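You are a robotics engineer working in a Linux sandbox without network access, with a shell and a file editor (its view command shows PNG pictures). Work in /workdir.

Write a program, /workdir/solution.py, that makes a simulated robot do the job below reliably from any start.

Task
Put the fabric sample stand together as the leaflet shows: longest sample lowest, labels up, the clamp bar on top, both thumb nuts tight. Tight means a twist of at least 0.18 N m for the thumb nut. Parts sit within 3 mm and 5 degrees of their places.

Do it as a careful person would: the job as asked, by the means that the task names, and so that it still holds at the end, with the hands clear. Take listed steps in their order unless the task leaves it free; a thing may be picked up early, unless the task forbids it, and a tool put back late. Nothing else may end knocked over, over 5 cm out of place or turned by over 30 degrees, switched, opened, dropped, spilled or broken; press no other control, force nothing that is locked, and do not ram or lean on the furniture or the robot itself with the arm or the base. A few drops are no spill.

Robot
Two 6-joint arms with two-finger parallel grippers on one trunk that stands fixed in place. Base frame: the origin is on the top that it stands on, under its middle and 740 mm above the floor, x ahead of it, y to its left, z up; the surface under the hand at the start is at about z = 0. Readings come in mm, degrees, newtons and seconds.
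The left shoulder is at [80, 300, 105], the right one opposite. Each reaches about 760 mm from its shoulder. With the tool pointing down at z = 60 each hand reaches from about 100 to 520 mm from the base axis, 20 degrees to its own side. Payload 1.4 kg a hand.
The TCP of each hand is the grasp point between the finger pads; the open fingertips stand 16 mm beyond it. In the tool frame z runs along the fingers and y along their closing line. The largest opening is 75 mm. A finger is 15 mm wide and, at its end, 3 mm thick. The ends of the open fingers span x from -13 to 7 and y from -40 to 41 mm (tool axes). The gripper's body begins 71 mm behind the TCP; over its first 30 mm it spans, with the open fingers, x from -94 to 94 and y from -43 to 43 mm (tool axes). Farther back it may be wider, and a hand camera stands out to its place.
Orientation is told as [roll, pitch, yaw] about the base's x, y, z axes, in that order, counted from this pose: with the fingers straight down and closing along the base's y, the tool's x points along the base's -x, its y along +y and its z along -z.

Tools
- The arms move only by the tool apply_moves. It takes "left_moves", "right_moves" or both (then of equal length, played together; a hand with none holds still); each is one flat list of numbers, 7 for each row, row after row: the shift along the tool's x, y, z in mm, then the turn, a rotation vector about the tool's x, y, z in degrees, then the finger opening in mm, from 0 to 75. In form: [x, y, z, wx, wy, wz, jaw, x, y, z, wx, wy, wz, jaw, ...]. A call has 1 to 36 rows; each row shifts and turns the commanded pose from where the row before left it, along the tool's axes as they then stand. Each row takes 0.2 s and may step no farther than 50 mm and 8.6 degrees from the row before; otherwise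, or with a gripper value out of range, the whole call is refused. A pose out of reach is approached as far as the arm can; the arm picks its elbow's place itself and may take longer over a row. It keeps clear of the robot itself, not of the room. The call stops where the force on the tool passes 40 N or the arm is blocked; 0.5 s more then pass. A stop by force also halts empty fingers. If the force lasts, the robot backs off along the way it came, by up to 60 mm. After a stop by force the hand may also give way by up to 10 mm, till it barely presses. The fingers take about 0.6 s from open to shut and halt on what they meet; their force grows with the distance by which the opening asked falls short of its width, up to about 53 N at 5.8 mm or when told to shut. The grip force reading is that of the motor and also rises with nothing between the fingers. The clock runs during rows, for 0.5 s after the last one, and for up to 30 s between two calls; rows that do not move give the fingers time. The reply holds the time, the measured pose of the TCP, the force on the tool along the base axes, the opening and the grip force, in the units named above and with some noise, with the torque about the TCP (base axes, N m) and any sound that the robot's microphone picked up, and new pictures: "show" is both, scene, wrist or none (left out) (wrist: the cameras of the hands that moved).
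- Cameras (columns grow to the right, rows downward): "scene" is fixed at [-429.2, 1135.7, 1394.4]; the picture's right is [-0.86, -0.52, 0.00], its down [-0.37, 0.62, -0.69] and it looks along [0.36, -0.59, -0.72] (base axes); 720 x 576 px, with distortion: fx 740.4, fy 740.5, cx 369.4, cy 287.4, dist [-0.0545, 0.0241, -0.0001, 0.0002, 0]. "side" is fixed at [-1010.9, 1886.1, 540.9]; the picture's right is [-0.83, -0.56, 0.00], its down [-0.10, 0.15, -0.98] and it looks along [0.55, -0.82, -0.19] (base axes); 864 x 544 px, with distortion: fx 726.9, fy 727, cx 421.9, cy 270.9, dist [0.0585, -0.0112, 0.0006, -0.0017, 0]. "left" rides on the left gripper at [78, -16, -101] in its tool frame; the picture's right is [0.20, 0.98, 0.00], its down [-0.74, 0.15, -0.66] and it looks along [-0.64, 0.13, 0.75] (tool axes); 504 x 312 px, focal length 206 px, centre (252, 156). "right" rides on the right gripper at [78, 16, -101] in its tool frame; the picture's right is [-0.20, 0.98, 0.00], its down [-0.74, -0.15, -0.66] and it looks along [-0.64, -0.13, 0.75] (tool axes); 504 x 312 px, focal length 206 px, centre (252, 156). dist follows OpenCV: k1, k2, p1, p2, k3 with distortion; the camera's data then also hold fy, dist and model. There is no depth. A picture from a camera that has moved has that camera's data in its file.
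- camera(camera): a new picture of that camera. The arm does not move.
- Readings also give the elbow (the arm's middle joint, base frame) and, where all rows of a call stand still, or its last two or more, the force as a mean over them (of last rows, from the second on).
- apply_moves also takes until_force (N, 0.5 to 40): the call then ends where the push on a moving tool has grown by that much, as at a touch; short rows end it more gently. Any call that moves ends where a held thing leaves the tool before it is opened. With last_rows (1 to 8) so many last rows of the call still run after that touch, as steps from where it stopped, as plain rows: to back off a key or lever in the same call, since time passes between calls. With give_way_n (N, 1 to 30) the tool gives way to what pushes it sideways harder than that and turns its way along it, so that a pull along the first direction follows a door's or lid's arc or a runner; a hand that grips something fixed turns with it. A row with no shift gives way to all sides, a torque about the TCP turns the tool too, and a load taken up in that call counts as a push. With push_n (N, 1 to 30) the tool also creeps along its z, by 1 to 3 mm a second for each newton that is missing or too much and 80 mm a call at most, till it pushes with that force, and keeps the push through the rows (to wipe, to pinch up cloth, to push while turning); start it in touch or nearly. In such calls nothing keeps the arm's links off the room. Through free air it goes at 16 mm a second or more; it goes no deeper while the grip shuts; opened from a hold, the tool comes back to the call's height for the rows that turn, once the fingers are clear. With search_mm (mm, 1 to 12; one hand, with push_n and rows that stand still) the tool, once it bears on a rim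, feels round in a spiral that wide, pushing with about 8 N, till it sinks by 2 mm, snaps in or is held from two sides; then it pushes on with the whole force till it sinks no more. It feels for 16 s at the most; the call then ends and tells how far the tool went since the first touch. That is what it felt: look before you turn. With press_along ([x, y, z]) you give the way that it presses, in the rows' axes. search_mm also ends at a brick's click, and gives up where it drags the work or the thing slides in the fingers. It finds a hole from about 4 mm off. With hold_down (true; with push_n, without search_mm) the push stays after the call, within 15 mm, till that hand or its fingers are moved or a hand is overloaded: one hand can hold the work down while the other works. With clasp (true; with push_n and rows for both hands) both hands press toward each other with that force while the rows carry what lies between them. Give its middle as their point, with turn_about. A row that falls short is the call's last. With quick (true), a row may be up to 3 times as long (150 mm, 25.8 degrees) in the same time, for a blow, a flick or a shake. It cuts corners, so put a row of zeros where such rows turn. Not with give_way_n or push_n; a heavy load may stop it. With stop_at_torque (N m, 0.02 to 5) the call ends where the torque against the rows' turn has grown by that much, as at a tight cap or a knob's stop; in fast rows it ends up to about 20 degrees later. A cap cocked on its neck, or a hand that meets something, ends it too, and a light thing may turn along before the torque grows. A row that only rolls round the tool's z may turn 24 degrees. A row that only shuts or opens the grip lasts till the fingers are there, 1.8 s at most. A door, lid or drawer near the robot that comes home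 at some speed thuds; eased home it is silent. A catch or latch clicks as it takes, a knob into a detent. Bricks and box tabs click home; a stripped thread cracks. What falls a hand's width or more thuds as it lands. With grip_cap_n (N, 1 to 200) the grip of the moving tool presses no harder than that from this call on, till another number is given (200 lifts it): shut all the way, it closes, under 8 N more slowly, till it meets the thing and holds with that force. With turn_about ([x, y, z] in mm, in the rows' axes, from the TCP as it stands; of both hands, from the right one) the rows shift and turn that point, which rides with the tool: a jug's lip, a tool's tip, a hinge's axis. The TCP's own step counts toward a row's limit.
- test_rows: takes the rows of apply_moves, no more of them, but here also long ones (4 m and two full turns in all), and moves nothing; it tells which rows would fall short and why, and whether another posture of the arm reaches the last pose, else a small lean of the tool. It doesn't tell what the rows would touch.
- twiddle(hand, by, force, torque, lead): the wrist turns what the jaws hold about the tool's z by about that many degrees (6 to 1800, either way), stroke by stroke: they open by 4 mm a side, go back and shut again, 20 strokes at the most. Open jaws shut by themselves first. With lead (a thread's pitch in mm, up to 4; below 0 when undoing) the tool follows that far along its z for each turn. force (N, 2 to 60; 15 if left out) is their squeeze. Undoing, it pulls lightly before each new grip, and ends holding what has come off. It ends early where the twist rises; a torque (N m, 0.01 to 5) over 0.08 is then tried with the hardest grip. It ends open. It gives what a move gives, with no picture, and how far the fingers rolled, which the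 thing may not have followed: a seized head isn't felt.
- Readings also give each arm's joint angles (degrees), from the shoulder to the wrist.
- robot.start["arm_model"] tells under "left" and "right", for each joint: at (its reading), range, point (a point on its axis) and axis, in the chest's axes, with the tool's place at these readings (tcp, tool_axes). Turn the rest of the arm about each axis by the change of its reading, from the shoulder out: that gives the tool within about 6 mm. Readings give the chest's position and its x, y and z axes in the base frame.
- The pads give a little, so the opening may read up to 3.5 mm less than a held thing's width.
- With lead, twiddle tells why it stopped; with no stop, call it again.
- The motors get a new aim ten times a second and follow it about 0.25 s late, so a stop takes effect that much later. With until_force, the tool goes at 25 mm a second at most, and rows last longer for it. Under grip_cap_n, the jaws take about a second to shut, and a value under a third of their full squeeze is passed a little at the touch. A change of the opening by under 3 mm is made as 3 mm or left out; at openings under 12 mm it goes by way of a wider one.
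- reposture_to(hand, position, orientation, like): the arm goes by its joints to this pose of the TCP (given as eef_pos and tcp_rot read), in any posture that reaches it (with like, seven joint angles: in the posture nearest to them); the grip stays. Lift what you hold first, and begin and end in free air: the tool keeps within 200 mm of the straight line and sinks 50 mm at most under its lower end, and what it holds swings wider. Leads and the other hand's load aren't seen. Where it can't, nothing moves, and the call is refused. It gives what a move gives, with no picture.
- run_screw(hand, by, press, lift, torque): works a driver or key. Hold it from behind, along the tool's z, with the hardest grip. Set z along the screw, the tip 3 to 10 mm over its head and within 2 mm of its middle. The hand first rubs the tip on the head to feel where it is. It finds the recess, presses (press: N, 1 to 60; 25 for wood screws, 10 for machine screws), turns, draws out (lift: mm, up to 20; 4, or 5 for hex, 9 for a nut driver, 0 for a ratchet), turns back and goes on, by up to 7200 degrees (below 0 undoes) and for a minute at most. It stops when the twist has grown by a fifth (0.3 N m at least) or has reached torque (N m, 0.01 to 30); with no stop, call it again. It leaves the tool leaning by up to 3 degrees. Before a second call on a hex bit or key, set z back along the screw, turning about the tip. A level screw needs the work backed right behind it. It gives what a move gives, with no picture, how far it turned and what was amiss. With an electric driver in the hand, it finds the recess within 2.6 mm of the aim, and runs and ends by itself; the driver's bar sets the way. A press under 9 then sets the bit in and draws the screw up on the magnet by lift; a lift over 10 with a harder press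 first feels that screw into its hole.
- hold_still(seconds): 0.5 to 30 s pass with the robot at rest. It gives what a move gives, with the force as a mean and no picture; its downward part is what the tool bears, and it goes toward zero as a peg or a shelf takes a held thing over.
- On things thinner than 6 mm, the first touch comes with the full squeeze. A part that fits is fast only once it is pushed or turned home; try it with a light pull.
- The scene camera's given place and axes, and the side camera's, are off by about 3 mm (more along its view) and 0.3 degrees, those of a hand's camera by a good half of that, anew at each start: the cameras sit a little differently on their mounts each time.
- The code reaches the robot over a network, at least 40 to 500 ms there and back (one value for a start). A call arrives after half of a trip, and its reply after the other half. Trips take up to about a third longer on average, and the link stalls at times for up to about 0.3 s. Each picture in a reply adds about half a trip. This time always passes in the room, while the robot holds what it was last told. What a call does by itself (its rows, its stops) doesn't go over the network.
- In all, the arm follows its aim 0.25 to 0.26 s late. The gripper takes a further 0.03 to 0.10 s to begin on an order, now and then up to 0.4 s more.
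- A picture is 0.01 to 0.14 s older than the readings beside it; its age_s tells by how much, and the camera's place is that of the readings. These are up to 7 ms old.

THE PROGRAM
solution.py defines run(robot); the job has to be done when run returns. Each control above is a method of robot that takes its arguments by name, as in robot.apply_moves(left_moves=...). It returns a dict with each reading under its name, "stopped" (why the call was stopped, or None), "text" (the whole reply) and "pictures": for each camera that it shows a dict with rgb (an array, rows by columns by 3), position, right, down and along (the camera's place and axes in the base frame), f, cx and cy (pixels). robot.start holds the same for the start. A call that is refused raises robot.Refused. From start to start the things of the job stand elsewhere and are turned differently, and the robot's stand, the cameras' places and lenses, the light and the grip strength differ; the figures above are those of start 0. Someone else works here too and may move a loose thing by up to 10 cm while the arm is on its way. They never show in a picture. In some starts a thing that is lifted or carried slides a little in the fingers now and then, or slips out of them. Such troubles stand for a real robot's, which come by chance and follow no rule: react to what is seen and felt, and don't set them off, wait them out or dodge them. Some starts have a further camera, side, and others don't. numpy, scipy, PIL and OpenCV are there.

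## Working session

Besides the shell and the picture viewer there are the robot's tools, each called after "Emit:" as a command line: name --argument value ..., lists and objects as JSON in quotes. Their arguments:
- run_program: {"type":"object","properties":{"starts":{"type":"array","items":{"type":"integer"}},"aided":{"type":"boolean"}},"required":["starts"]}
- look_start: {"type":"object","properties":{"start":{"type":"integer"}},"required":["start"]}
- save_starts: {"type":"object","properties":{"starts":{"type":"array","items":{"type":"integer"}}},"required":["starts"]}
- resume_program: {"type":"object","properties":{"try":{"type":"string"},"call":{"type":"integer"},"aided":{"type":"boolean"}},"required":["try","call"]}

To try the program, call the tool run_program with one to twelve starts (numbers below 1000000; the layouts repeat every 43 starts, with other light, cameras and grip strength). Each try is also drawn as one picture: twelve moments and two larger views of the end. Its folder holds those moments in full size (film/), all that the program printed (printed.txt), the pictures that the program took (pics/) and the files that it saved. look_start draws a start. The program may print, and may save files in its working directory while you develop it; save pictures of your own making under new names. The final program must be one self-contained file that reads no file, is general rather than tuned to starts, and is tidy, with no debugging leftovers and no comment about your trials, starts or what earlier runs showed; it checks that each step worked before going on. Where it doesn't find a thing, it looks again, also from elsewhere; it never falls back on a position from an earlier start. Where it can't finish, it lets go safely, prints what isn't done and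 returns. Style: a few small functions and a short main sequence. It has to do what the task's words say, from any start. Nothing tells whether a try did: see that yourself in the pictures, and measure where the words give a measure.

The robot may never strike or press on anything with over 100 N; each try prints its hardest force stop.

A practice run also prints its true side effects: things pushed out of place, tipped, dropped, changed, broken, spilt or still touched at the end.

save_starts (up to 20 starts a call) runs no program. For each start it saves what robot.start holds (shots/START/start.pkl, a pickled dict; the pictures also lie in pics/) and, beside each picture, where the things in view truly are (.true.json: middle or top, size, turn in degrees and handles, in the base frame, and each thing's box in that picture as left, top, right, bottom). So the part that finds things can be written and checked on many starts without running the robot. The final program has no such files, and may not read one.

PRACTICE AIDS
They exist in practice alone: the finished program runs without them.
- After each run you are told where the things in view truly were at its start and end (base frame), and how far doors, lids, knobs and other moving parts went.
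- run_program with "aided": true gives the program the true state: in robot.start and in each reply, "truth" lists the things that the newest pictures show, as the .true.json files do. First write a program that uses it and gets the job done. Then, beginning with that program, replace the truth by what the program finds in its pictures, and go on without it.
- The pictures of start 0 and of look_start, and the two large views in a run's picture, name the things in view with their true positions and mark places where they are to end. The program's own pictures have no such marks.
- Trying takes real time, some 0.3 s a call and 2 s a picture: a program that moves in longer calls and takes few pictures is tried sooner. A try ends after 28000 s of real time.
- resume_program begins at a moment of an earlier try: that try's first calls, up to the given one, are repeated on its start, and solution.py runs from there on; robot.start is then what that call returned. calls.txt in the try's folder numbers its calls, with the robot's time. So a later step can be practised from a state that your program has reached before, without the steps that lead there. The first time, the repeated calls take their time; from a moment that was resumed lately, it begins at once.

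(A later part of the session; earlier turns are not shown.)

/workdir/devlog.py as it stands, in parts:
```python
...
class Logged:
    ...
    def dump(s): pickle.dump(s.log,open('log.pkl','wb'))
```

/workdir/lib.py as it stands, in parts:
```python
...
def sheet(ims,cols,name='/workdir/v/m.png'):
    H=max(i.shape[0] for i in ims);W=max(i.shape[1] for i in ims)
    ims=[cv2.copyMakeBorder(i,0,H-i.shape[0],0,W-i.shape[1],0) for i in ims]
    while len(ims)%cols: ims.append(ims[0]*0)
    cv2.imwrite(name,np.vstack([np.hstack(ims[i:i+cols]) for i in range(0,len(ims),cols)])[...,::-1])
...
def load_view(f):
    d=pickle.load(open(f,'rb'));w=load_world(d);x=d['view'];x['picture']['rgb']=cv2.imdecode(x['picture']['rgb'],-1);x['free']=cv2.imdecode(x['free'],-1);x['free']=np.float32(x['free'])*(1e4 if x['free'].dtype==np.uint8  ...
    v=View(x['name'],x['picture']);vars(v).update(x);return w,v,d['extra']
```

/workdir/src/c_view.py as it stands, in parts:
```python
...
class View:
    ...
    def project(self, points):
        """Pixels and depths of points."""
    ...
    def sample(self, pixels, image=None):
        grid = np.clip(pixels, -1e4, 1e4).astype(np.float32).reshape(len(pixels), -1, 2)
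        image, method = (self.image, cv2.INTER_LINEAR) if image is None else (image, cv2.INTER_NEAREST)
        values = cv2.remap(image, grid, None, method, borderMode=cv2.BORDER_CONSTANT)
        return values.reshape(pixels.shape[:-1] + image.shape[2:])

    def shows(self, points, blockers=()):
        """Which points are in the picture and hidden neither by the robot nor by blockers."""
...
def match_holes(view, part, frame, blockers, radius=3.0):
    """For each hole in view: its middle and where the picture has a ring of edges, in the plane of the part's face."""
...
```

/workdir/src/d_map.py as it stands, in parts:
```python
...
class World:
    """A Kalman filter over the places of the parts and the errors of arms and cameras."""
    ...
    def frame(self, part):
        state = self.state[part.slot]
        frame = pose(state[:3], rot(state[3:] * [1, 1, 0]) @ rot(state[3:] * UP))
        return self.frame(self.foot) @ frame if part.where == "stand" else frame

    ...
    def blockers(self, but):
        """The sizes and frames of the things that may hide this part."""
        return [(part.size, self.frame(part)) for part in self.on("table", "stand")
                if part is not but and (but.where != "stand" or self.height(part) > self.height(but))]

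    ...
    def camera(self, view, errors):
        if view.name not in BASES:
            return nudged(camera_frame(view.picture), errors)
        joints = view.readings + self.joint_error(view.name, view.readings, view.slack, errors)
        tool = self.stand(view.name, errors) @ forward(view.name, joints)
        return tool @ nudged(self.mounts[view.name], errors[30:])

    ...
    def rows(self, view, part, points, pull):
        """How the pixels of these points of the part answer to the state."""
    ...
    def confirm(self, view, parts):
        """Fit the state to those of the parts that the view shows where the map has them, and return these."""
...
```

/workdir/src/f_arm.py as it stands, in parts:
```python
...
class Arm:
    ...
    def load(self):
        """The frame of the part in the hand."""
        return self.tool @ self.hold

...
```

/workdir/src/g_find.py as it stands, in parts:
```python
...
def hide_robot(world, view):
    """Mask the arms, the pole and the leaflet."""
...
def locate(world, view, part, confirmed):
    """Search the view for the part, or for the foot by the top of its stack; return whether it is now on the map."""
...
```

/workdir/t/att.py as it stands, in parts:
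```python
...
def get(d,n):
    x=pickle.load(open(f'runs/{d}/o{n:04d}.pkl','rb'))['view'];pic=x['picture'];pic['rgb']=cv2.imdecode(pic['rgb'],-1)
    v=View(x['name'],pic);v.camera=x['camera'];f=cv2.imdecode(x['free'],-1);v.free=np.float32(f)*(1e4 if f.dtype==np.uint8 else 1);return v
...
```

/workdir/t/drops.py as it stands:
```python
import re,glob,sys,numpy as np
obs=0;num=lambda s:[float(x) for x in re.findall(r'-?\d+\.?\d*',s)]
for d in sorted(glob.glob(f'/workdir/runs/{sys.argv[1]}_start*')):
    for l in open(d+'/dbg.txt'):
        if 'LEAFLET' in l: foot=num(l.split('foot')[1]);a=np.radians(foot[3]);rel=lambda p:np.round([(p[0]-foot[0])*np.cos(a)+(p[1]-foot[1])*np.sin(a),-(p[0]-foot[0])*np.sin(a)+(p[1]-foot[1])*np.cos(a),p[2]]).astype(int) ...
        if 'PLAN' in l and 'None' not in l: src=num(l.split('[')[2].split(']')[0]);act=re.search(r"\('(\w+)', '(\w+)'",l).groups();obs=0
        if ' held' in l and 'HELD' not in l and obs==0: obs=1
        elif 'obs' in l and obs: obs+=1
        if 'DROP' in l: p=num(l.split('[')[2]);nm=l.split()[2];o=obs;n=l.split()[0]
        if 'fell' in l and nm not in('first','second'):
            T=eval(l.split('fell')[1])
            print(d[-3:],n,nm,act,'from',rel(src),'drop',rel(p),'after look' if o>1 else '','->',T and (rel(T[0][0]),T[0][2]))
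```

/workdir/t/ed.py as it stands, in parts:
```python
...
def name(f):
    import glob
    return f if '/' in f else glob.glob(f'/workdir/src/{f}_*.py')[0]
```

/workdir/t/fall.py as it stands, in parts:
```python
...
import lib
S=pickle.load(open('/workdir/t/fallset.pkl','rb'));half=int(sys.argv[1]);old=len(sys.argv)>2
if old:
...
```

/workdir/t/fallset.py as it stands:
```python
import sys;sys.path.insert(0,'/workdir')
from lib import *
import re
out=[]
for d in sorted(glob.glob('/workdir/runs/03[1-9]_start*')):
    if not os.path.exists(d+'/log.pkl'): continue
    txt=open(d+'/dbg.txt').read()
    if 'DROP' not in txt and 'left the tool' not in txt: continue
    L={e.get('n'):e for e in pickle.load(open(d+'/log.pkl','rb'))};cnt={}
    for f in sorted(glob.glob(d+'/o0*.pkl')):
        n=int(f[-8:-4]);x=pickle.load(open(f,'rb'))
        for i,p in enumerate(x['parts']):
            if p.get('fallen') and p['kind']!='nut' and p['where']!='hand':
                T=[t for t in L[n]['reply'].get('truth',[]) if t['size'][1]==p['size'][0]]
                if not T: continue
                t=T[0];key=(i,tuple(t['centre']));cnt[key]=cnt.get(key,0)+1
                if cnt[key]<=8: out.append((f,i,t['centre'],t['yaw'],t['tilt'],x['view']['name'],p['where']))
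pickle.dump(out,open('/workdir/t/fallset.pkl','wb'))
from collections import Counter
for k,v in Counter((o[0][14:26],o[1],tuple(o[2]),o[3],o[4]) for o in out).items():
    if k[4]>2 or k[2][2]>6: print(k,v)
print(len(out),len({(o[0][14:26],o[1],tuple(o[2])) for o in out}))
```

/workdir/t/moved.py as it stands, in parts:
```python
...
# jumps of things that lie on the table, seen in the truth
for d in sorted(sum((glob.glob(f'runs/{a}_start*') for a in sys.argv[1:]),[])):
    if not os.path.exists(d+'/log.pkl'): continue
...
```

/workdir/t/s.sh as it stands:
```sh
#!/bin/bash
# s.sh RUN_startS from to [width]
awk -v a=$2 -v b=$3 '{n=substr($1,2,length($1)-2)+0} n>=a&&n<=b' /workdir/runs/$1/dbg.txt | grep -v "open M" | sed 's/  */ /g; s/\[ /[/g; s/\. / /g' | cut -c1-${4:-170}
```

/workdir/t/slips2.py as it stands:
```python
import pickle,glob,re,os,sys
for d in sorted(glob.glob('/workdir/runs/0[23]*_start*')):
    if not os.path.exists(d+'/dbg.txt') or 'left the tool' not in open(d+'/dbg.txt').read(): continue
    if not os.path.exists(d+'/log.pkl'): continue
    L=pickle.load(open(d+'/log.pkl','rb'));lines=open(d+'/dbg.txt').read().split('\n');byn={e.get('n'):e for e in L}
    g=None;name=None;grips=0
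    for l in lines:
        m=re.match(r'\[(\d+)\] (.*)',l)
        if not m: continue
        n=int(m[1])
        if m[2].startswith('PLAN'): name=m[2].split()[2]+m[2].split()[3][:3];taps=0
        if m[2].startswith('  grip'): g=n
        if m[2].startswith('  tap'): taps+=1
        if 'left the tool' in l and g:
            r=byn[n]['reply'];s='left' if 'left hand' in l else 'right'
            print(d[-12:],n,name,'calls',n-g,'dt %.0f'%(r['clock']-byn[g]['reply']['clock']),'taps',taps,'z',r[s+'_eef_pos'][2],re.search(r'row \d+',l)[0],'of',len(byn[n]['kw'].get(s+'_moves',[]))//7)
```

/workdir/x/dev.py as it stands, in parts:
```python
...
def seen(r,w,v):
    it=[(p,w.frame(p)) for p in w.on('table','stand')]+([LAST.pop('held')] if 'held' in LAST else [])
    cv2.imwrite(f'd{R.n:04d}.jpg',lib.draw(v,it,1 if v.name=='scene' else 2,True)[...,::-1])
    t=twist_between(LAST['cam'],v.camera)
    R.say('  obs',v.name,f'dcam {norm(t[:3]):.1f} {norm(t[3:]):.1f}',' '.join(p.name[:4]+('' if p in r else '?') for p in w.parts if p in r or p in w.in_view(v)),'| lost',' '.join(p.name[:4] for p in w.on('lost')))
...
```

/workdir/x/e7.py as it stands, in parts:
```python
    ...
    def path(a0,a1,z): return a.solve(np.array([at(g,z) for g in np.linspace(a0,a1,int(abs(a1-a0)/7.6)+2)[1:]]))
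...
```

```bash
cd /workdir; export OMP_NUM_THREADS=1 OPENBLAS_NUM_THREADS=1; python3 t/drops.py 034; python3 t/drops.py 035; python3 t/slips2.py
```

```text
346 [39] navy ('mount', 'right') from [-41, -348, 0] drop [-3, 5, 100] after look -> ([5, 21, 24], 0)
346 [82] teal ('mount', 'right') from [-88, 147, 0] drop [6, -71, 127]  -> ([6, -72, 4], 0)
349 [33] navy ('mount', 'left') from [-17, -238, 0] drop [28, 5, 143]  -> ([33, 44, 24], 180)
349 [119] green ('mount', 'left') from [44, 358, 0] drop [16, 6, 98] after look -> ([15, 70, 17], 22)
349 [197] red ('mount', 'left') from [7, 261, 0] drop [35, 7, 104] after look -> ([38, 18, 77], 67)
352 [28] navy ('lay', 'right') from [35, -444, 0] drop [28, -443, 17]  -> ([24, -443, 4], 0)
352 [182] red ('mount', 'left') from [64, 223, 0] drop [34, -8, 111] after look -> ([33, -4, 98], 31)
352 [227] beige ('lay', 'right') from [95, -292, 0] drop [-186, -94, 125]  -> ([-189, -90, 15], 12)
352 [268] grey ('mount', 'right') from [-144, -423, 0] drop [34, -245, 106]  -> ([33, -241, 10], 7)
354 [64] teal ('mount', 'right') from [-152, 158, 0] drop [-116, 65, 152]  -> ([-118, 65, 22], 14)
354 [104] green ('mount', 'left') from [-46, 320, 0] drop [14, 102, 110]  -> ([11, 109, 4], 0)
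358 [67] teal ('mount', 'right') from [-233, 56, 0] drop [-47, -25, 96]  -> ([-47, -19, 32], 0)
358 [108] green ('mount', 'right') from [-25, 413, 0] drop [15, -1, 113] after look -> ([17, 0, 88], 28)
358 [234] grey ('lay', 'right') from [-240, -243, 0] drop [-72, -274, 181]  -> ([-73, -271, 4], 0)
358 [271] clamp ('lay', 'right') from [-154, -120, 0] drop [-119, 102, 48]  -> ([-118, 104, 5], 0)
361 [113] navy ('mount', 'right') from [-51, -213, 0] drop [-4, 1, 81] after look -> ([-4, 0, 24], 0)
361 [141] teal ('mount', 'right') from [-73, 186, 0] drop [-114, -31, 147]  -> ([-118, -48, 24], 23)
361 [184] green ('lay', 'left') from [108, 368, 0] drop [-226, 155, 1] after look -> ([-223, 155, 4], 0)
361 [238] yellow ('mount', 'right') from [-53, -195, 0] drop [-13, -143, 82]  -> ([-16, -145, 4], 0)
361 [276] red ('mount', 'right') from [-9, 257, 0] drop [35, -107, 110]  -> ([36, -105, 4], 0)
361 [314] beige ('lay', 'right') from [-14, -421, 0] drop [-52, -193, 40]  -> ([-51, -193, 4], 0)
361 [379] clamp ('mount', 'right') from [183, -372, 0] drop [69, 8, 98] after look -> ([68, 9, 98], 50)
369 [55] teal ('mount', 'left') from [-16, 148, 0] drop [7, 6, 108] after look -> ([6, 5, 85], 27)
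369 [106] green ('mount', 'left') from [-27, 423, 0] drop [14, 86, 112] after look -> ([13, 87, 4], 0)
369 [160] yellow ('mount', 'right') from [73, -136, 0] drop [27, -2, 88] after look -> ([28, -2, 48], 0)
369 [205] red ('mount', 'left') from [94, 232, 0] drop [92, 235, 5]  -> ([91, 235, 4], 0)
369 [249] beige ('mount', 'right') from [91, -419, 0] drop [79, -176, 92]  -> ([79, -173, 4], 0)
373 [84] teal ('mount', 'left') from [-22, 105, 0] drop [6, -3, 81] after look -> ([10, -4, 32], 0)
373 [186] beige ('mount', 'left') from [77, -196, 0] drop [49, 84, 114] after look -> ([49, 85, 4], 0)
378 [60] teal ('lay', 'left') from [-104, 140, 0] drop [-14, 160, 7] after look -> ([-13, 161, 4], 0)
378 [104] green ('lay', 'left') from [78, 427, 0] drop [93, 420, 80]  -> ([100, 424, 4], 0)
378 [168] yellow ('mount', 'right') from [48, -129, 0] drop [21, -1, 120] after look -> ([20, -63, 16], 27)
380 [35] navy ('mount', 'right') from [16, -233, 0] drop [-3, 0, 103] after look -> ([-1, -3, 78], 25)
380 [122] yellow ('mount', 'right') from [69, -154, 0] drop [66, -156, 18]  -> ([65, -159, 4], 0)
380 [169] red ('mount', 'left') from [25, 363, 0] drop [33, 3, 112] after look -> ([47, 33, 44], 61)
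381 [187] yellow ('mount', 'right') from [85, -131, 0] drop [25, -3, 96] after look -> ([28, -1, 77], 9)
388 [56] navy ('mount', 'right') from [-59, -246, 0] drop [-35, -214, 65]  -> ([-42, -215, 8], 9)
388 [98] teal ('mount', 'right') from [-52, 139, 0] drop [6, 0, 116] after look -> ([9, 1, 86], 49)
392 [34] navy ('mount', 'left') from [-16, -240, 0] drop [-6, -65, 111] after look -> ([-3, -65, 19], 17)
392 [99] green ('mount', 'left') from [47, 357, 0] drop [19, 102, 113]  -> ([19, 103, 4], 0)
392 [163] red ('mount', 'left') from [9, 260, 0] drop [39, 5, 114] after look -> ([48, 92, 4], 0)
392 [269] grey ('mount', 'left') from [27, -169, 0] drop [59, 4, 115] after look -> ([61, 90, 4], 0)
401 [58] teal ('mount', 'right') from [-234, 56, 0] drop [3, 19, 115] after look -> ([10, 17, 43], 57)
405 [66] teal ('mount', 'right') from [80, 154, 0] drop [65, 143, 70]  -> ([62, 144, 4], 0)
405 [147] yellow ('mount', 'right') from [88, -112, 0] drop [25, 1, 119] after look -> ([25, 1, 94], 30)
405 [183] red ('mount', 'right') from [78, 252, 0] drop [74, 250, 3]  -> ([71, 249, 4], 0)
405 [269] grey ('mount', 'right') from [-307, -253, 0] drop [-306, -258, 20]  -> ([-305, -256, 4], 0)
409 [31] navy ('mount', 'right') from [-49, -238, 0] drop [-5, -24, 114] after look -> ([0, -22, 42], 51)
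409 [262] yellow ('lay', 'right') from [48, -122, 0] drop [11, -161, 49]  -> ([12, -160, 4], 0)
409 [346] beige ('mount', 'right') from [29, -324, 0] drop [53, -162, 90]  -> ([51, -162, 4], 0)
413 [118] navy ('mount', 'right') from [16, -245, 0] drop [-8, -39, 113] after look -> ([-9, -37, 24], 0)
413 [159] teal ('mount', 'right') from [-32, 102, 0] drop [8, 21, 116] after look -> ([14, 22, 43], 57)
413 [277] green ('lay', 'left') from [-1, 421, 0] drop [-11, 410, 130]  -> ([-13, 413, 4], 0)
413 [384] beige ('mount', 'right') from [109, -352, 0] drop [117, -313, 54]  -> ([117, -306, 4], 0)
413 [422] grey ('mount', 'right') from [-244, -292, 0] drop [54, -99, 111]  -> ([53, -96, 4], 0)
415 [230] clamp ('lay', 'right') from [-167, -105, 0] drop [-77, -269, 12] after look -> ([-75, -272, 5], 0)
421 [33] navy ('mount', 'right') from [0, -224, 0] drop [2, -134, 98]  -> ([-1, -133, 12], 0)
421 [415] teal ('lay', 'left') from [-108, 140, 0] drop [-108, 139, 86]  -> ([-107, 139, 4], 0)
421 [475] green ('lay', 'left') from [75, 427, 0] drop [164, 303, 155]  -> ([127, 284, 4], 0)
421 [517] yellow ('mount', 'right') from [-140, -99, 0] drop [23, 7, 108] after look -> ([19, 76, 17], 16)
421 [554] red ('mount', 'right') from [25, 263, 0] drop [36, 139, 94]  -> ([33, 130, 13], 21)
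421 [690] clamp ('mount', 'right') from [-115, -221, 0] drop [65, 2, 116] after look -> ([67, 6, 98], 50)
424 [57] teal ('mount', 'left') from [14, 114, 0] drop [4, 2, 111] after look -> ([5, 3, 84], 27)
424 [163] red ('mount', 'left') from [62, 210, 0] drop [41, 98, 115]  -> ([34, 103, 4], 0)
424 [267] clamp ('mount', 'left') from [-172, -222, 0] drop [65, 104, 110]  -> ([70, 105, 5], 0)
425 [28] navy ('mount', 'right') from [-40, -269, 0] drop [-44, -268, 7]  -> ([-47, -267, 4], 0)
425 [293] grey ('lay', 'right') from [-222, -329, 0] drop [-208, -336, 45]  -> ([-207, -335, 4], 0)
425 [363] clamp ('mount', 'right') from [24, -220, 0] drop [69, -3, 122] after look -> ([68, -3, 97], 14)
427 [165] yellow ('mount', 'right') from [72, -144, 0] drop [27, -17, 113] after look -> ([32, -27, 44], 60)
467 [177] beige ('lay', 'right') from [166, -379, 0] drop [-227, -57, 39]  -> ([-223, -46, 4], 0)
s/027_start0 252 secondthu calls 4 dt 5 taps 3 z 112.6 row 3 of 3
s/027_start0 261 secondthu calls 5 dt 6 taps 3 z 112.5 row 3 of 3
s/027_start0 269 secondthu calls 4 dt 5 taps 3 z 116.4 row 3 of 3
s/027_start0 283 secondthu calls 1 dt 4 taps 3 z 113.1 row 15 of 15
s/027_start0 283 secondthu calls 1 dt 4 taps 3 z 113.1 row 15 of 15
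s/027_start0 288 secondthu calls 1 dt 4 taps 3 z 112.9 row 15 of 15
s/027_start0 288 secondthu calls 1 dt 4 taps 3 z 112.9 row 15 of 15
027_start143 219 secondthu calls 5 dt 6 taps 9 z 110.1 row 3 of 3
027_start143 245 secondthu calls 4 dt 6 taps 9 z 112.6 row 3 of 3
027_start143 255 secondthu calls 6 dt 8 taps 9 z 106.4 row 3 of 3
027_start147 142 secondthu calls 2 dt 2 taps 0 z 60.6 row 6 of 6
027_start147 158 secondthu calls 3 dt 4 taps 0 z 120.9 row 4 of 8
029_start222 162 yellowsam calls 3 dt 6 taps 0 z 131.6 row 14 of 14
031_start262 212 greysam calls 3 dt 6 taps 0 z 60.2 row 8 of 13
031_start284 137 greensam calls 3 dt 4 taps 0 z 150.1 row 4 of 19
031_start296 131 greensam calls 3 dt 4 taps 0 z 68.3 row 4 of 21
031_start296 271 beigesam calls 3 dt 4 taps 0 z 88.2 row 4 of 13
032_start296 41 navysam calls 11 dt 18 taps 1 z 104.5 row 5 of 5
033_start302 238 greysam calls 3 dt 6 taps 0 z 136.1 row 17 of 20
033_start302 314 firstthu calls 3 dt 5 taps 0 z 111.7 row 9 of 15
033_start302 334 firstthu calls 3 dt 5 taps 0 z 166.2 row 11 of 19
033_start327 115 navysam calls 2 dt 2 taps 0 z 52.1 row 7 of 7
033_start328 258 clampbar calls 2 dt 3 taps 0 z 55.4 row 6 of 6
034_start352 510 firstthu calls 2 dt 6 taps 0 z 129.4 row 17 of 22
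034_start352 571 firstthu calls 2 dt 7 taps 0 z 57.6 row 21 of 21
034_start352 596 firstthu calls 2 dt 4 taps 0 z 141.8 row 5 of 24
034_start365 58 navysam calls 32 dt 57 taps 9 z 126.0 row 7 of 7
034_start365 795 greensam calls 3 dt 4 taps 0 z 212.6 row 5 of 20
034_start381 28 navysam calls 2 dt 3 taps 0 z 53.1 row 7 of 7
034_start381 88 greensam calls 2 dt 3 taps 0 z 46.9 row 7 of 7
034_start381 121 greensam calls 3 dt 5 taps 0 z 162.6 row 5 of 20
034_start381 137 greensam calls 3 dt 5 taps 0 z 162.9 row 4 of 20
035_start415 267 firstthu calls 3 dt 4 taps 0 z 133.6 row 8 of 9
035_start467 250 greysam calls 3 dt 6 taps 0 z 142.9 row 16 of 20
035_start467 374 secondthu calls 3 dt 4 taps 0 z 129.3 row 5 of 7
038_start487 191 beigesam calls 2 dt 2 taps 0 z 71.0 row 7 of 7
038_start492 35 navysam calls 9 dt 16 taps 1 z 127.4 row 6 of 6
038_start492 66 navysam calls 7 dt 13 taps 0 z 118.7 row 5 of 6
038_start492 298 greysam calls 3 dt 7 taps 0 z 136.5 row 16 of 17
038_start492 344 clampbar calls 3 dt 5 taps 0 z 151.6 row 7 of 25
038_start494 35 navysam calls 2 dt 2 taps 0 z 52.1 row 7 of 7
038_start495 75 tealsam calls 5 dt 7 taps 0 z 134.9 row 5 of 5
038_start495 258 greysam calls 3 dt 4 taps 0 z 81.2 row 4 of 12
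038_start495 295 clampbar calls 3 dt 4 taps 0 z 55.3 row 7 of 7
```

```bash
cd /workdir; export OMP_NUM_THREADS=1 OPENBLAS_NUM_THREADS=1; python3 t/fallset.py | awk '{print}' | cut -c1-100 | tail -70; for r in 388 401 409 413 421 427; do echo == $r; cat runs/035_start$r/printed.txt | uniq -c | cut -c1-110 | tail -22; done
```

```text
('034_start346', 1, (370.0, -10.0, 24.0), -76.0, 0) 4
('034_start349', 1, (399.0, 162.0, 24.0), 91.0, 180) 4
('034_start349', 3, (381.0, 188.0, 17.0), -84.0, 22) 3
('034_start349', 5, (404.0, 136.0, 77.0), -89.0, 67) 8
('034_start349', 5, (404.0, 137.0, 77.0), -89.0, 70) 1
('034_start352', 5, (400.0, 19.0, 98.0), -90.0, 31) 5
('034_start352', 6, (179.0, -69.0, 15.0), 154.0, 12) 4
('034_start352', 7, (403.0, -218.0, 10.0), -115.0, 7) 4
('034_start354', 2, (249.0, -16.0, 22.0), 62.0, 14) 4
('034_start358', 2, (318.0, -198.0, 32.0), -59.0, 0) 4
('034_start358', 3, (382.0, -179.0, 88.0), -91.0, 28) 4
('034_start361', 1, (362.0, -181.0, 24.0), -90.0, 0) 3
('034_start361', 2, (249.0, -229.0, 24.0), -106.0, 23) 4
('034_start361', 8, (434.0, -172.0, 98.0), 90.0, 50) 6
('034_start361', 8, (434.0, -171.0, 97.0), 90.0, 47) 2
('034_start361', 8, (437.0, -97.0, 14.0), -82.0, 170) 5
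('034_start361', 8, (437.0, -89.0, 5.0), -90.0, 180) 8
('034_start365', 1, (316.0, -33.0, 82.0), -92.0, 28) 3
('034_start365', 1, (315.0, -35.0, 78.0), -78.0, 26) 1
('034_start365', 1, (315.0, -36.0, 78.0), -77.0, 26) 3
('034_start365', 1, (314.0, -40.0, 82.0), -59.0, 54) 1
('034_start365', 1, (314.0, -41.0, 82.0), -54.0, 60) 8
('034_start365', 1, (315.0, -40.0, 83.0), -54.0, 61) 1
('034_start365', 1, (315.0, -40.0, 83.0), -53.0, 62) 7
('034_start365', 1, (316.0, -38.0, 78.0), -74.0, 27) 7
('034_start365', 1, (316.0, -37.0, 76.0), -80.0, 25) 1
('034_start365', 1, (316.0, -41.0, 78.0), -75.0, 22) 7
('034_start369', 2, (371.0, -24.0, 85.0), -87.0, 27) 4
('034_start369', 4, (393.0, -31.0, 48.0), -89.0, 0) 8
('034_start373', 2, (323.0, 168.0, 32.0), -89.0, 0) 1
('034_start378', 4, (446.0, -183.0, 16.0), -43.0, 27) 8
('034_start380', 1, (365.0, 19.0, 78.0), -89.0, 25) 4
('034_start380', 5, (413.0, 55.0, 44.0), -90.0, 61) 8
('034_start381', 4, (394.0, 20.0, 77.0), -90.0, 9) 4
('035_start388', 1, (323.0, -241.0, 8.0), -85.0, 9) 4
('035_start388', 2, (373.0, -25.0, 86.0), -109.0, 49) 8
('035_start388', 2, (374.0, -23.0, 86.0), -128.0, 68) 5
('035_start388', 2, (378.0, -23.0, 53.0), 91.0, 90) 8
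('035_start392', 1, (360.0, 55.0, 19.0), -90.0, 17) 5
('035_start401', 2, (377.0, -160.0, 43.0), -90.0, 57) 8
('035_start405', 4, (404.0, -136.0, 94.0), -52.0, 30) 4
('035_start409', 1, (365.0, -202.0, 42.0), -90.0, 51) 8
('035_start409', 1, (372.0, -200.0, 24.0), -108.0, 0) 4
('035_start409', 1, (375.0, -198.0, 24.0), -111.0, 0) 6
('035_start409', 1, (375.0, -199.0, 24.0), -110.0, 0) 8
('035_start413', 1, (358.0, -219.0, 24.0), -90.0, 0) 4
('035_start413', 2, (381.0, -160.0, 43.0), -90.0, 57) 8
('035_start413', 2, (389.0, -118.0, 16.0), 90.0, 149) 4
('035_start421', 1, (482.0, -245.0, 12.0), -44.0, 0) 6
('035_start421', 4, (349.0, -83.0, 17.0), -31.0, 16) 4
('035_start421', 5, (320.0, -35.0, 13.0), -51.0, 21) 4
('035_start421', 8, (432.0, -98.0, 98.0), -45.0, 50) 8
('035_start424', 2, (370.0, 26.0, 84.0), -91.0, 27) 4
('035_start425', 8, (435.0, -83.0, 97.0), -95.0, 14) 4
('035_start427', 4, (428.0, -80.0, 44.0), -45.0, 60) 8
('038_start492', 1, (363.0, 20.0, 78.0), -90.0, 10) 3
('038_start492', 1, (363.0, 20.0, 76.0), -88.0, 16) 1
('038_start492', 1, (363.0, 20.0, 77.0), -89.0, 13) 4
('038_start492', 1, (376.0, 41.0, 24.0), -70.0, 0) 4
('038_start492', 8, (85.0, -80.0, 5.0), -96.0, 180) 4
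('038_start495', 2, (375.0, -181.0, 82.0), -88.0, 26) 4
513 115
== 388
      1 dropped navy 
      1 dropped teal 
      6 the teal sample isn't where it was
      1 the teal sample has been moved
      1 the fingers didn't close on the teal sample as they should
      7 the teal sample isn't where it was
      1 Not finished: the teal sample can't be fitted. Still to be fitted: teal sample, green sample, yellow s
      1 Traceback (most recent call last):
      1   File "solution.py", line 1940, in run
      1     try: main(R)
      1          ~~~~^^^
      1   File "solution.py", line 1874, in run
      1     job.attempt(job.park, job.arm.side)
      1     ~~~~~~~~~~~^^^^^^^^^^^^^^^^^^^^^^^^
      1   File "solution.py", line 1891, in g
      1     if before: before(*a,**k)
      1                ~~~~~~^^^^^^^^
      1   File "solution.py", line 1924, in keep
      1     if time.time()-T0>LIMIT or R.troubles>14: raise RuntimeError('dev limit')
      1                                               ^^^^^^^^^^^^^^^^^^^^^^^^^^^^^^^
      1 RuntimeError: dev limit
      1 
== 401
      1 the teal sample isn't where it was
      1 the teal sample has been moved
      3 the teal sample isn't where it was
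      1 the teal sample has been moved
      1 neither arm can get at the teal sample
      3 the teal sample isn't where it was
      1 Not finished: the teal sample can't be fitted. Still to be fitted: teal sample, green sample, yellow s
      1 Traceback (most recent call last):
      1   File "solution.py", line 1940, in run
      1     try: main(R)
      1          ~~~~^^^
      1   File "solution.py", line 1874, in run
      1     job.attempt(job.park, job.arm.side)
      1     ~~~~~~~~~~~^^^^^^^^^^^^^^^^^^^^^^^^
      1   File "solution.py", line 1891, in g
      1     if before: before(*a,**k)
      1                ~~~~~~^^^^^^^^
      1   File "solution.py", line 1924, in keep
      1     if time.time()-T0>LIMIT or R.troubles>14: raise RuntimeError('dev limit')
      1                                               ^^^^^^^^^^^^^^^^^^^^^^^^^^^^^^^
      1 RuntimeError: dev limit
      1 
== 409
      1 dropped navy 
      1 neither arm can get at the navy sample
      1 the fingers didn't get down beside the navy sample
      1 neither arm can get at the navy sample
      1 the fingers didn't close on the navy sample as they should
      1 the navy sample isn't where it was
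      1 the fingers didn't close on the navy sample as they should
      1 the navy sample has been moved
      1 the navy sample isn't where it was
      1 the navy sample has been moved
      1 the navy sample isn't where it was
      1 dropped yello
      1 dropped beige
      1 dropped first
      1 dropped secon
      1 The stand is put together and both thumb nuts are tight.
== 413
      1 dropped navy 
      1 dropped teal 
     12 neither arm can get at the teal sample
      1 the fingers didn't get down beside the teal sample
      1 neither arm can get at the teal sample
      1 dropped green
      1 dropped beige
      1 dropped grey 
      1 dropped first
      1 dropped secon
      1 The stand is put together and both thumb nuts are tight.
== 421
      1 dropped green
      1 dropped yello
      1 dropped red s
      1 the beige sample isn't where it was
      1 the clamp bar has been moved
      1 dropped clamp
      2 the clamp bar isn't where it was
      1 ^^
      1   File "solution.py", line 1848, in assemble
      1     self.search([foot, part])
      1     ~~~~~~~~~~~^^^^^^^^^^^^^^
      1   File "solution.py", line 1796, in search
      1     self.attempt(self.look_from, *places.pop(np.argmin(misses)))
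      1     ~~~~~~~~~~~~^^^^^^^^^^^^^^^^^^^^^^^^^^^^^^^^^^^^^^^^^^^^^^^^
      1   File "solution.py", line 1891, in g
      1     if before: before(*a,**k)
      1                ~~~~~~^^^^^^^^
      1   File "solution.py", line 1924, in keep
      1     if time.time()-T0>LIMIT or R.troubles>14: raise RuntimeError('dev limit')
      1                                               ^^^^^^^^^^^^^^^^^^^^^^^^^^^^^^^
      1 RuntimeError: dev limit
      1 
== 427
      1 dropped yello
      1 the yellow sample isn't where it was
      2 the yellow sample has been moved
      1 neither arm can get at the yellow sample
      1 the yellow sample isn't where it was
      1 ^^
      1   File "solution.py", line 1848, in assemble
      1     self.search([foot, part])
      1     ~~~~~~~~~~~^^^^^^^^^^^^^^
      1   File "solution.py", line 1796, in search
      1     self.attempt(self.look_from, *places.pop(np.argmin(misses)))
      1     ~~~~~~~~~~~~^^^^^^^^^^^^^^^^^^^^^^^^^^^^^^^^^^^^^^^^^^^^^^^^
      1   File "solution.py", line 1891, in g
      1     if before: before(*a,**k)
      1                ~~~~~~^^^^^^^^
      1   File "solution.py", line 1924, in keep
      1     if time.time()-T0>LIMIT or R.troubles>14: raise RuntimeError('dev limit')
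      1                                               ^^^^^^^^^^^^^^^^^^^^^^^^^^^^^^^
      1 RuntimeError: dev limit
      1 
```

```bash
cd /workdir; export OMP_NUM_THREADS=1 OPENBLAS_NUM_THREADS=1; cat > t/steepview.py <<'E'
import sys;sys.path.insert(0,'/workdir')
from lib import *
S=pickle.load(open('/workdir/t/fallset.pkl','rb'));ims=[];seen={}
for f,i,c,yaw,tilt,cam,where in S:
    if not 40<tilt<100: continue
    k=(f[14:26],i);kind=cam=='scene'
    if seen.setdefault((k,kind),0)>=(1 if kind else 2): continue
    w,v,_=load_view(f);uv,z=v.project(np.array(c,float))
    if not v.shows(np.array([c],float))[0]: continue
    seen[k,kind]+=1;r=int(v.picture['f']*150/z)
    im=cv2.getRectSubPix(v.picture['rgb'],(2*r,int(1.5*r)),tuple(map(float,uv)));im=cv2.resize(im,(320,240),interpolation=cv2.INTER_CUBIC)
    cv2.putText(im,f'{f[23:26]} {f[-8:-4]} t{tilt}',(3,14),0,0.5,(255,0,0),1);ims.append(im)
sheet(ims[:30],5);print(len(ims))
E
python3 t/steepview.py
```

```text
30
```

View /workdir/v/m.png

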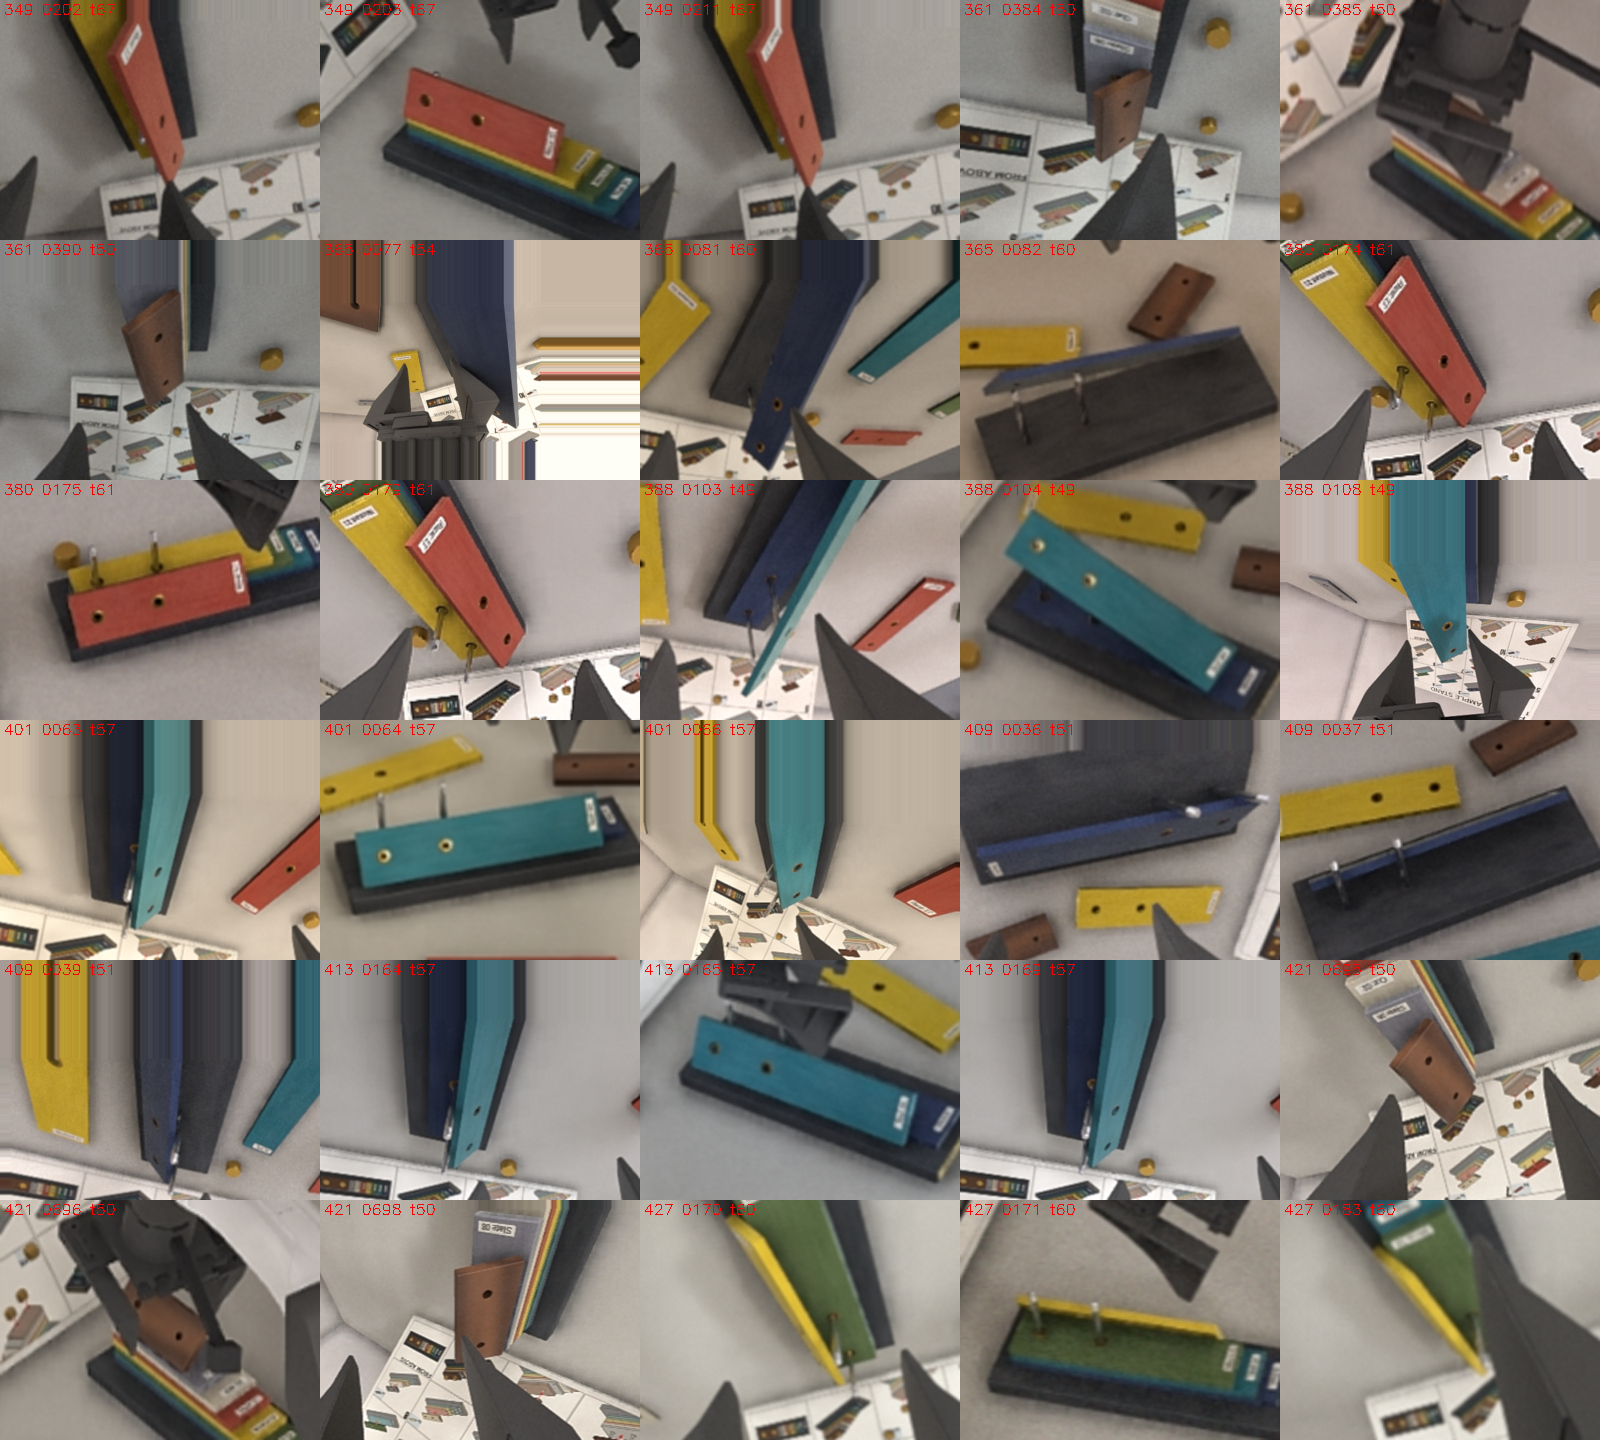

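```bash
cd /workdir; export OMP_NUM_THREADS=1 OPENBLAS_NUM_THREADS=1; bash t/s.sh 038_start492 332 372 150 | grep -v tap; cat > t/flipview.py <<'E'
import sys;sys.path.insert(0,'/workdir')
from lib import *
ims=[]
def crop(f,c,R=90):
    w,v,_=load_view(f);uv,z=v.project(np.array(c,float));r=int(v.picture['f']*R/z)
    im=cv2.resize(cv2.getRectSubPix(v.picture['rgb'],(2*r,int(1.5*r)),tuple(map(float,uv))),(400,300),interpolation=cv2.INTER_CUBIC)
    cv2.putText(im,f'{f[-13:-10]} {f[-8:-4]}',(3,14),0,0.5,(255,0,0),1);ims.append(im)
S=pickle.load(open('/workdir/t/fallset.pkl','rb'))
for f,i,c,yaw,tilt,cam,where in S:
    if tilt>140 and '361' not in f[14:26]: crop(f,c,90 if i==8 else 150)
sheet(ims[:12],4)
E
python3 t/flipview.py
```

```text
[332] PLAN t=861 clamp bar [117 -98.9 -0 -37 ] ('mount', 'right', 1.5, array([26., 0., 0., -0.]), 24, array([71 , 0 , 75.8, 180 ]))
[336] obs right dcam 1.3 0.3 foot clam | lost 
[338] obs right dcam 1.1 0.3 foot clam | lost 
[339] over [0.5 0.2 17.1 -0.3 -0.1 0.1] [116.7 -98.8 -0 -36.9] [([119.0, -99.0, 5.0], -127.0, 0)]
[341] grip 48.8 57.2 tip [137.6 -114.2 0.4] F [1.2, -1.5, 9.4] M [-0.16, 0.07, 0.08]
[342] held d [0.3 -0.2 -0.5 0.1 0.1 -0 ] [38 1.] holes 2 tip [27.1 -0.3 1.1] load [116.6 -98.5 -0.5 -36.9] [([119.0, -99.0, 5.0], -127.0, 0)]
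[344] STOP stopped in row 7 (right hand): the held thing left the tool; the commanded pose is now the measured one right joints allow a turn about the
[344] TROUBLE the right arm was stopped
[349] obs right dcam 0.1 0.1 foot grey | lost clam
[350] obs scene dcam 0.0 0.0 foot? grey clam firs seco | lost 
[350] PLAN t=893 clamp bar [83.4 -82.1 3.2 -5.8] ('mount', 'right', 2.1, array([26., 0., 0., -0.]), 24, array([71 , 0 , 75.8, 180 ]))
[352] obs right dcam 0.4 0.1 clam | lost 
[354] obs right dcam 0.6 0.1 clam | lost 
[355] over [0.5 1 16 -0.1 -0.1 0.1] [83.7 -79.8 -0.9 -5.3] [([85.0, -80.0, 5.0], -96.0, 180)]
[357] grip 48.8 56.9 tip [109.5 -77.9 1 ] F [0.7, 0.6, 9.0] M [-0.18, -0.04, 0.01]
[358] held d [0.3 -0.8 0.6 -0.3 -0.1 0.2] [38 0.9] holes 2 tip [26.5 -0.8 0.9] load [83.8 -75.6 -0.3 -5.1] [([85.0, -77.0, 5.0], -95.0, 180)]
[359] ROUTE tight 3 -7 ends [-7 30.]
[361] obs right dcam 0.5 0.1 foot grey | lost 
[367] threaded right clamp bar [0 -0.5 -0.4] q [46.3 36.6 59.8 69.6 -16.5 -43.3] load [433.9 19.7 88.2 -179.6] [([435.0, 20.0, 93.0], 91.0, 177)]
[370] let go [434 20.6 76.9 -179.6] [433.8 20.2 75.8 -179.8] [([435.0, 21.0, 82.0], 90.0, 178)]
[372] PLAN t=961 first thumb nut [292.4 301 -0 -0 ] ('mount', 'left', 0.9, array([0.7, -1.2, 0 , 120 ]), 28, array([100 , 0 , 91.5, 30 ]))
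```

View /workdir/v/m.png

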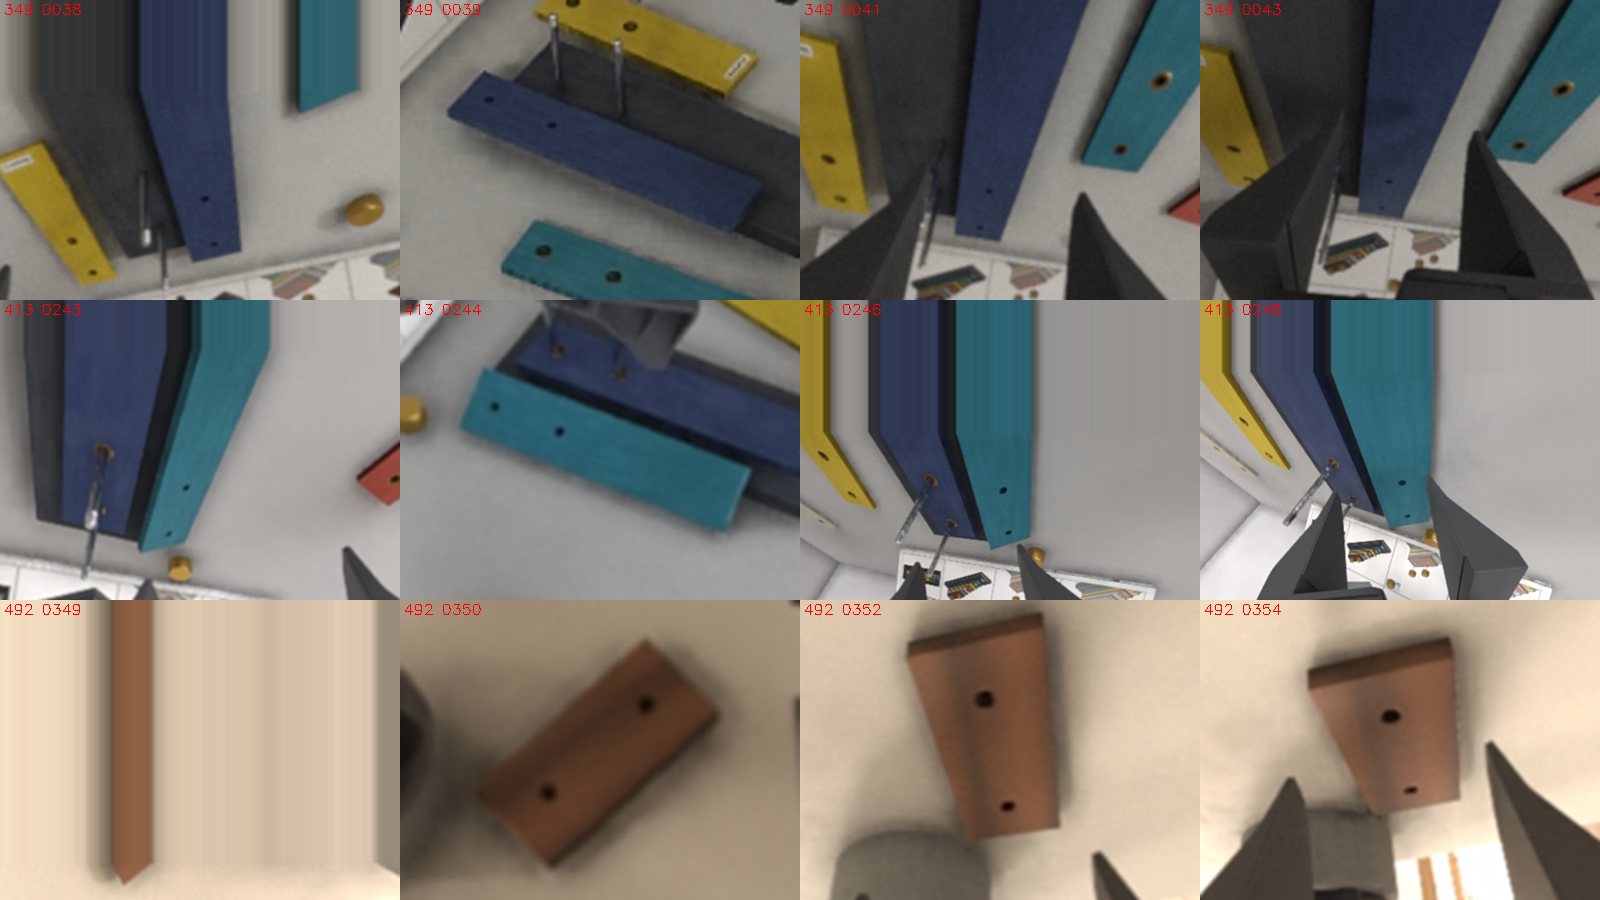

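```bash
cd /workdir; export OMP_NUM_THREADS=1 OPENBLAS_NUM_THREADS=1
cat > t/eyeset.py <<'E'
import sys;sys.path.insert(0,'/workdir')
from lib import *
import re
# patches round the holes of samples in the approach views (the two looks before each "over" line)
out=[];steps=np.arange(-14,14.1,0.5);flat=np.stack(np.meshgrid(steps,steps,[0]),-1)[:,:,0]
for d in sorted(sum((glob.glob(f'runs/{a}_start*') for a in sys.argv[2:]),[])):
    obs=[];name=None
    for l in open(d+'/dbg.txt'):
        if 'PLAN' in l: name=l.split()[3];obs=[]
        if '  obs' in l and 'scene' not in l: obs.append(int(l[1:l.index(']')]))
        if '  over' in l and name not in('first','second','clamp'):
            m=re.findall(r', (\d+)\)\]',l);tilt=int(m[0]) if m else -1
            for k,n in enumerate(obs[-2:]):
                f=f'{d}/o{n:04d}.pkl'
                if not os.path.exists(f): continue
                w,v,_=load_view(f);p=[p for p in w.parts if p.name.startswith(name)][0];hide_robot(w,v)
                if p.where!='table': continue
                ok=w.confirm(v,[p]) or locate(w,v,p,[]);F=w.frame(p)
                H=[]
                if ok:
                  for exp,got in match_holes(v,p,F,w.blockers(p)):
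                    P=got+flat@F[:3,:3].T;H.append(dict(patch=v.sample(v.project(P)[0]),ray=(v.camera[:3,3]-got)@F[:3,:3]))
                out.append(dict(run=d[5:],n=n,k=k,name=name,tilt=tilt,holes=H))
pickle.dump(out,open(f't/eyes{sys.argv[1]}.pkl','wb'));print(len(out))
E
(timeout 570 python3 t/eyeset.py a 034 038 > /tmp/r0.txt 2>&1 &  timeout 570 python3 t/eyeset.py b 035 033 > /tmp/r1.txt 2>&1; wait); tail -n 5 /tmp/r0.txt /tmp/r1.txt
```

```text
==> /tmp/r0.txt <==
490

==> /tmp/r1.txt <==
526
```

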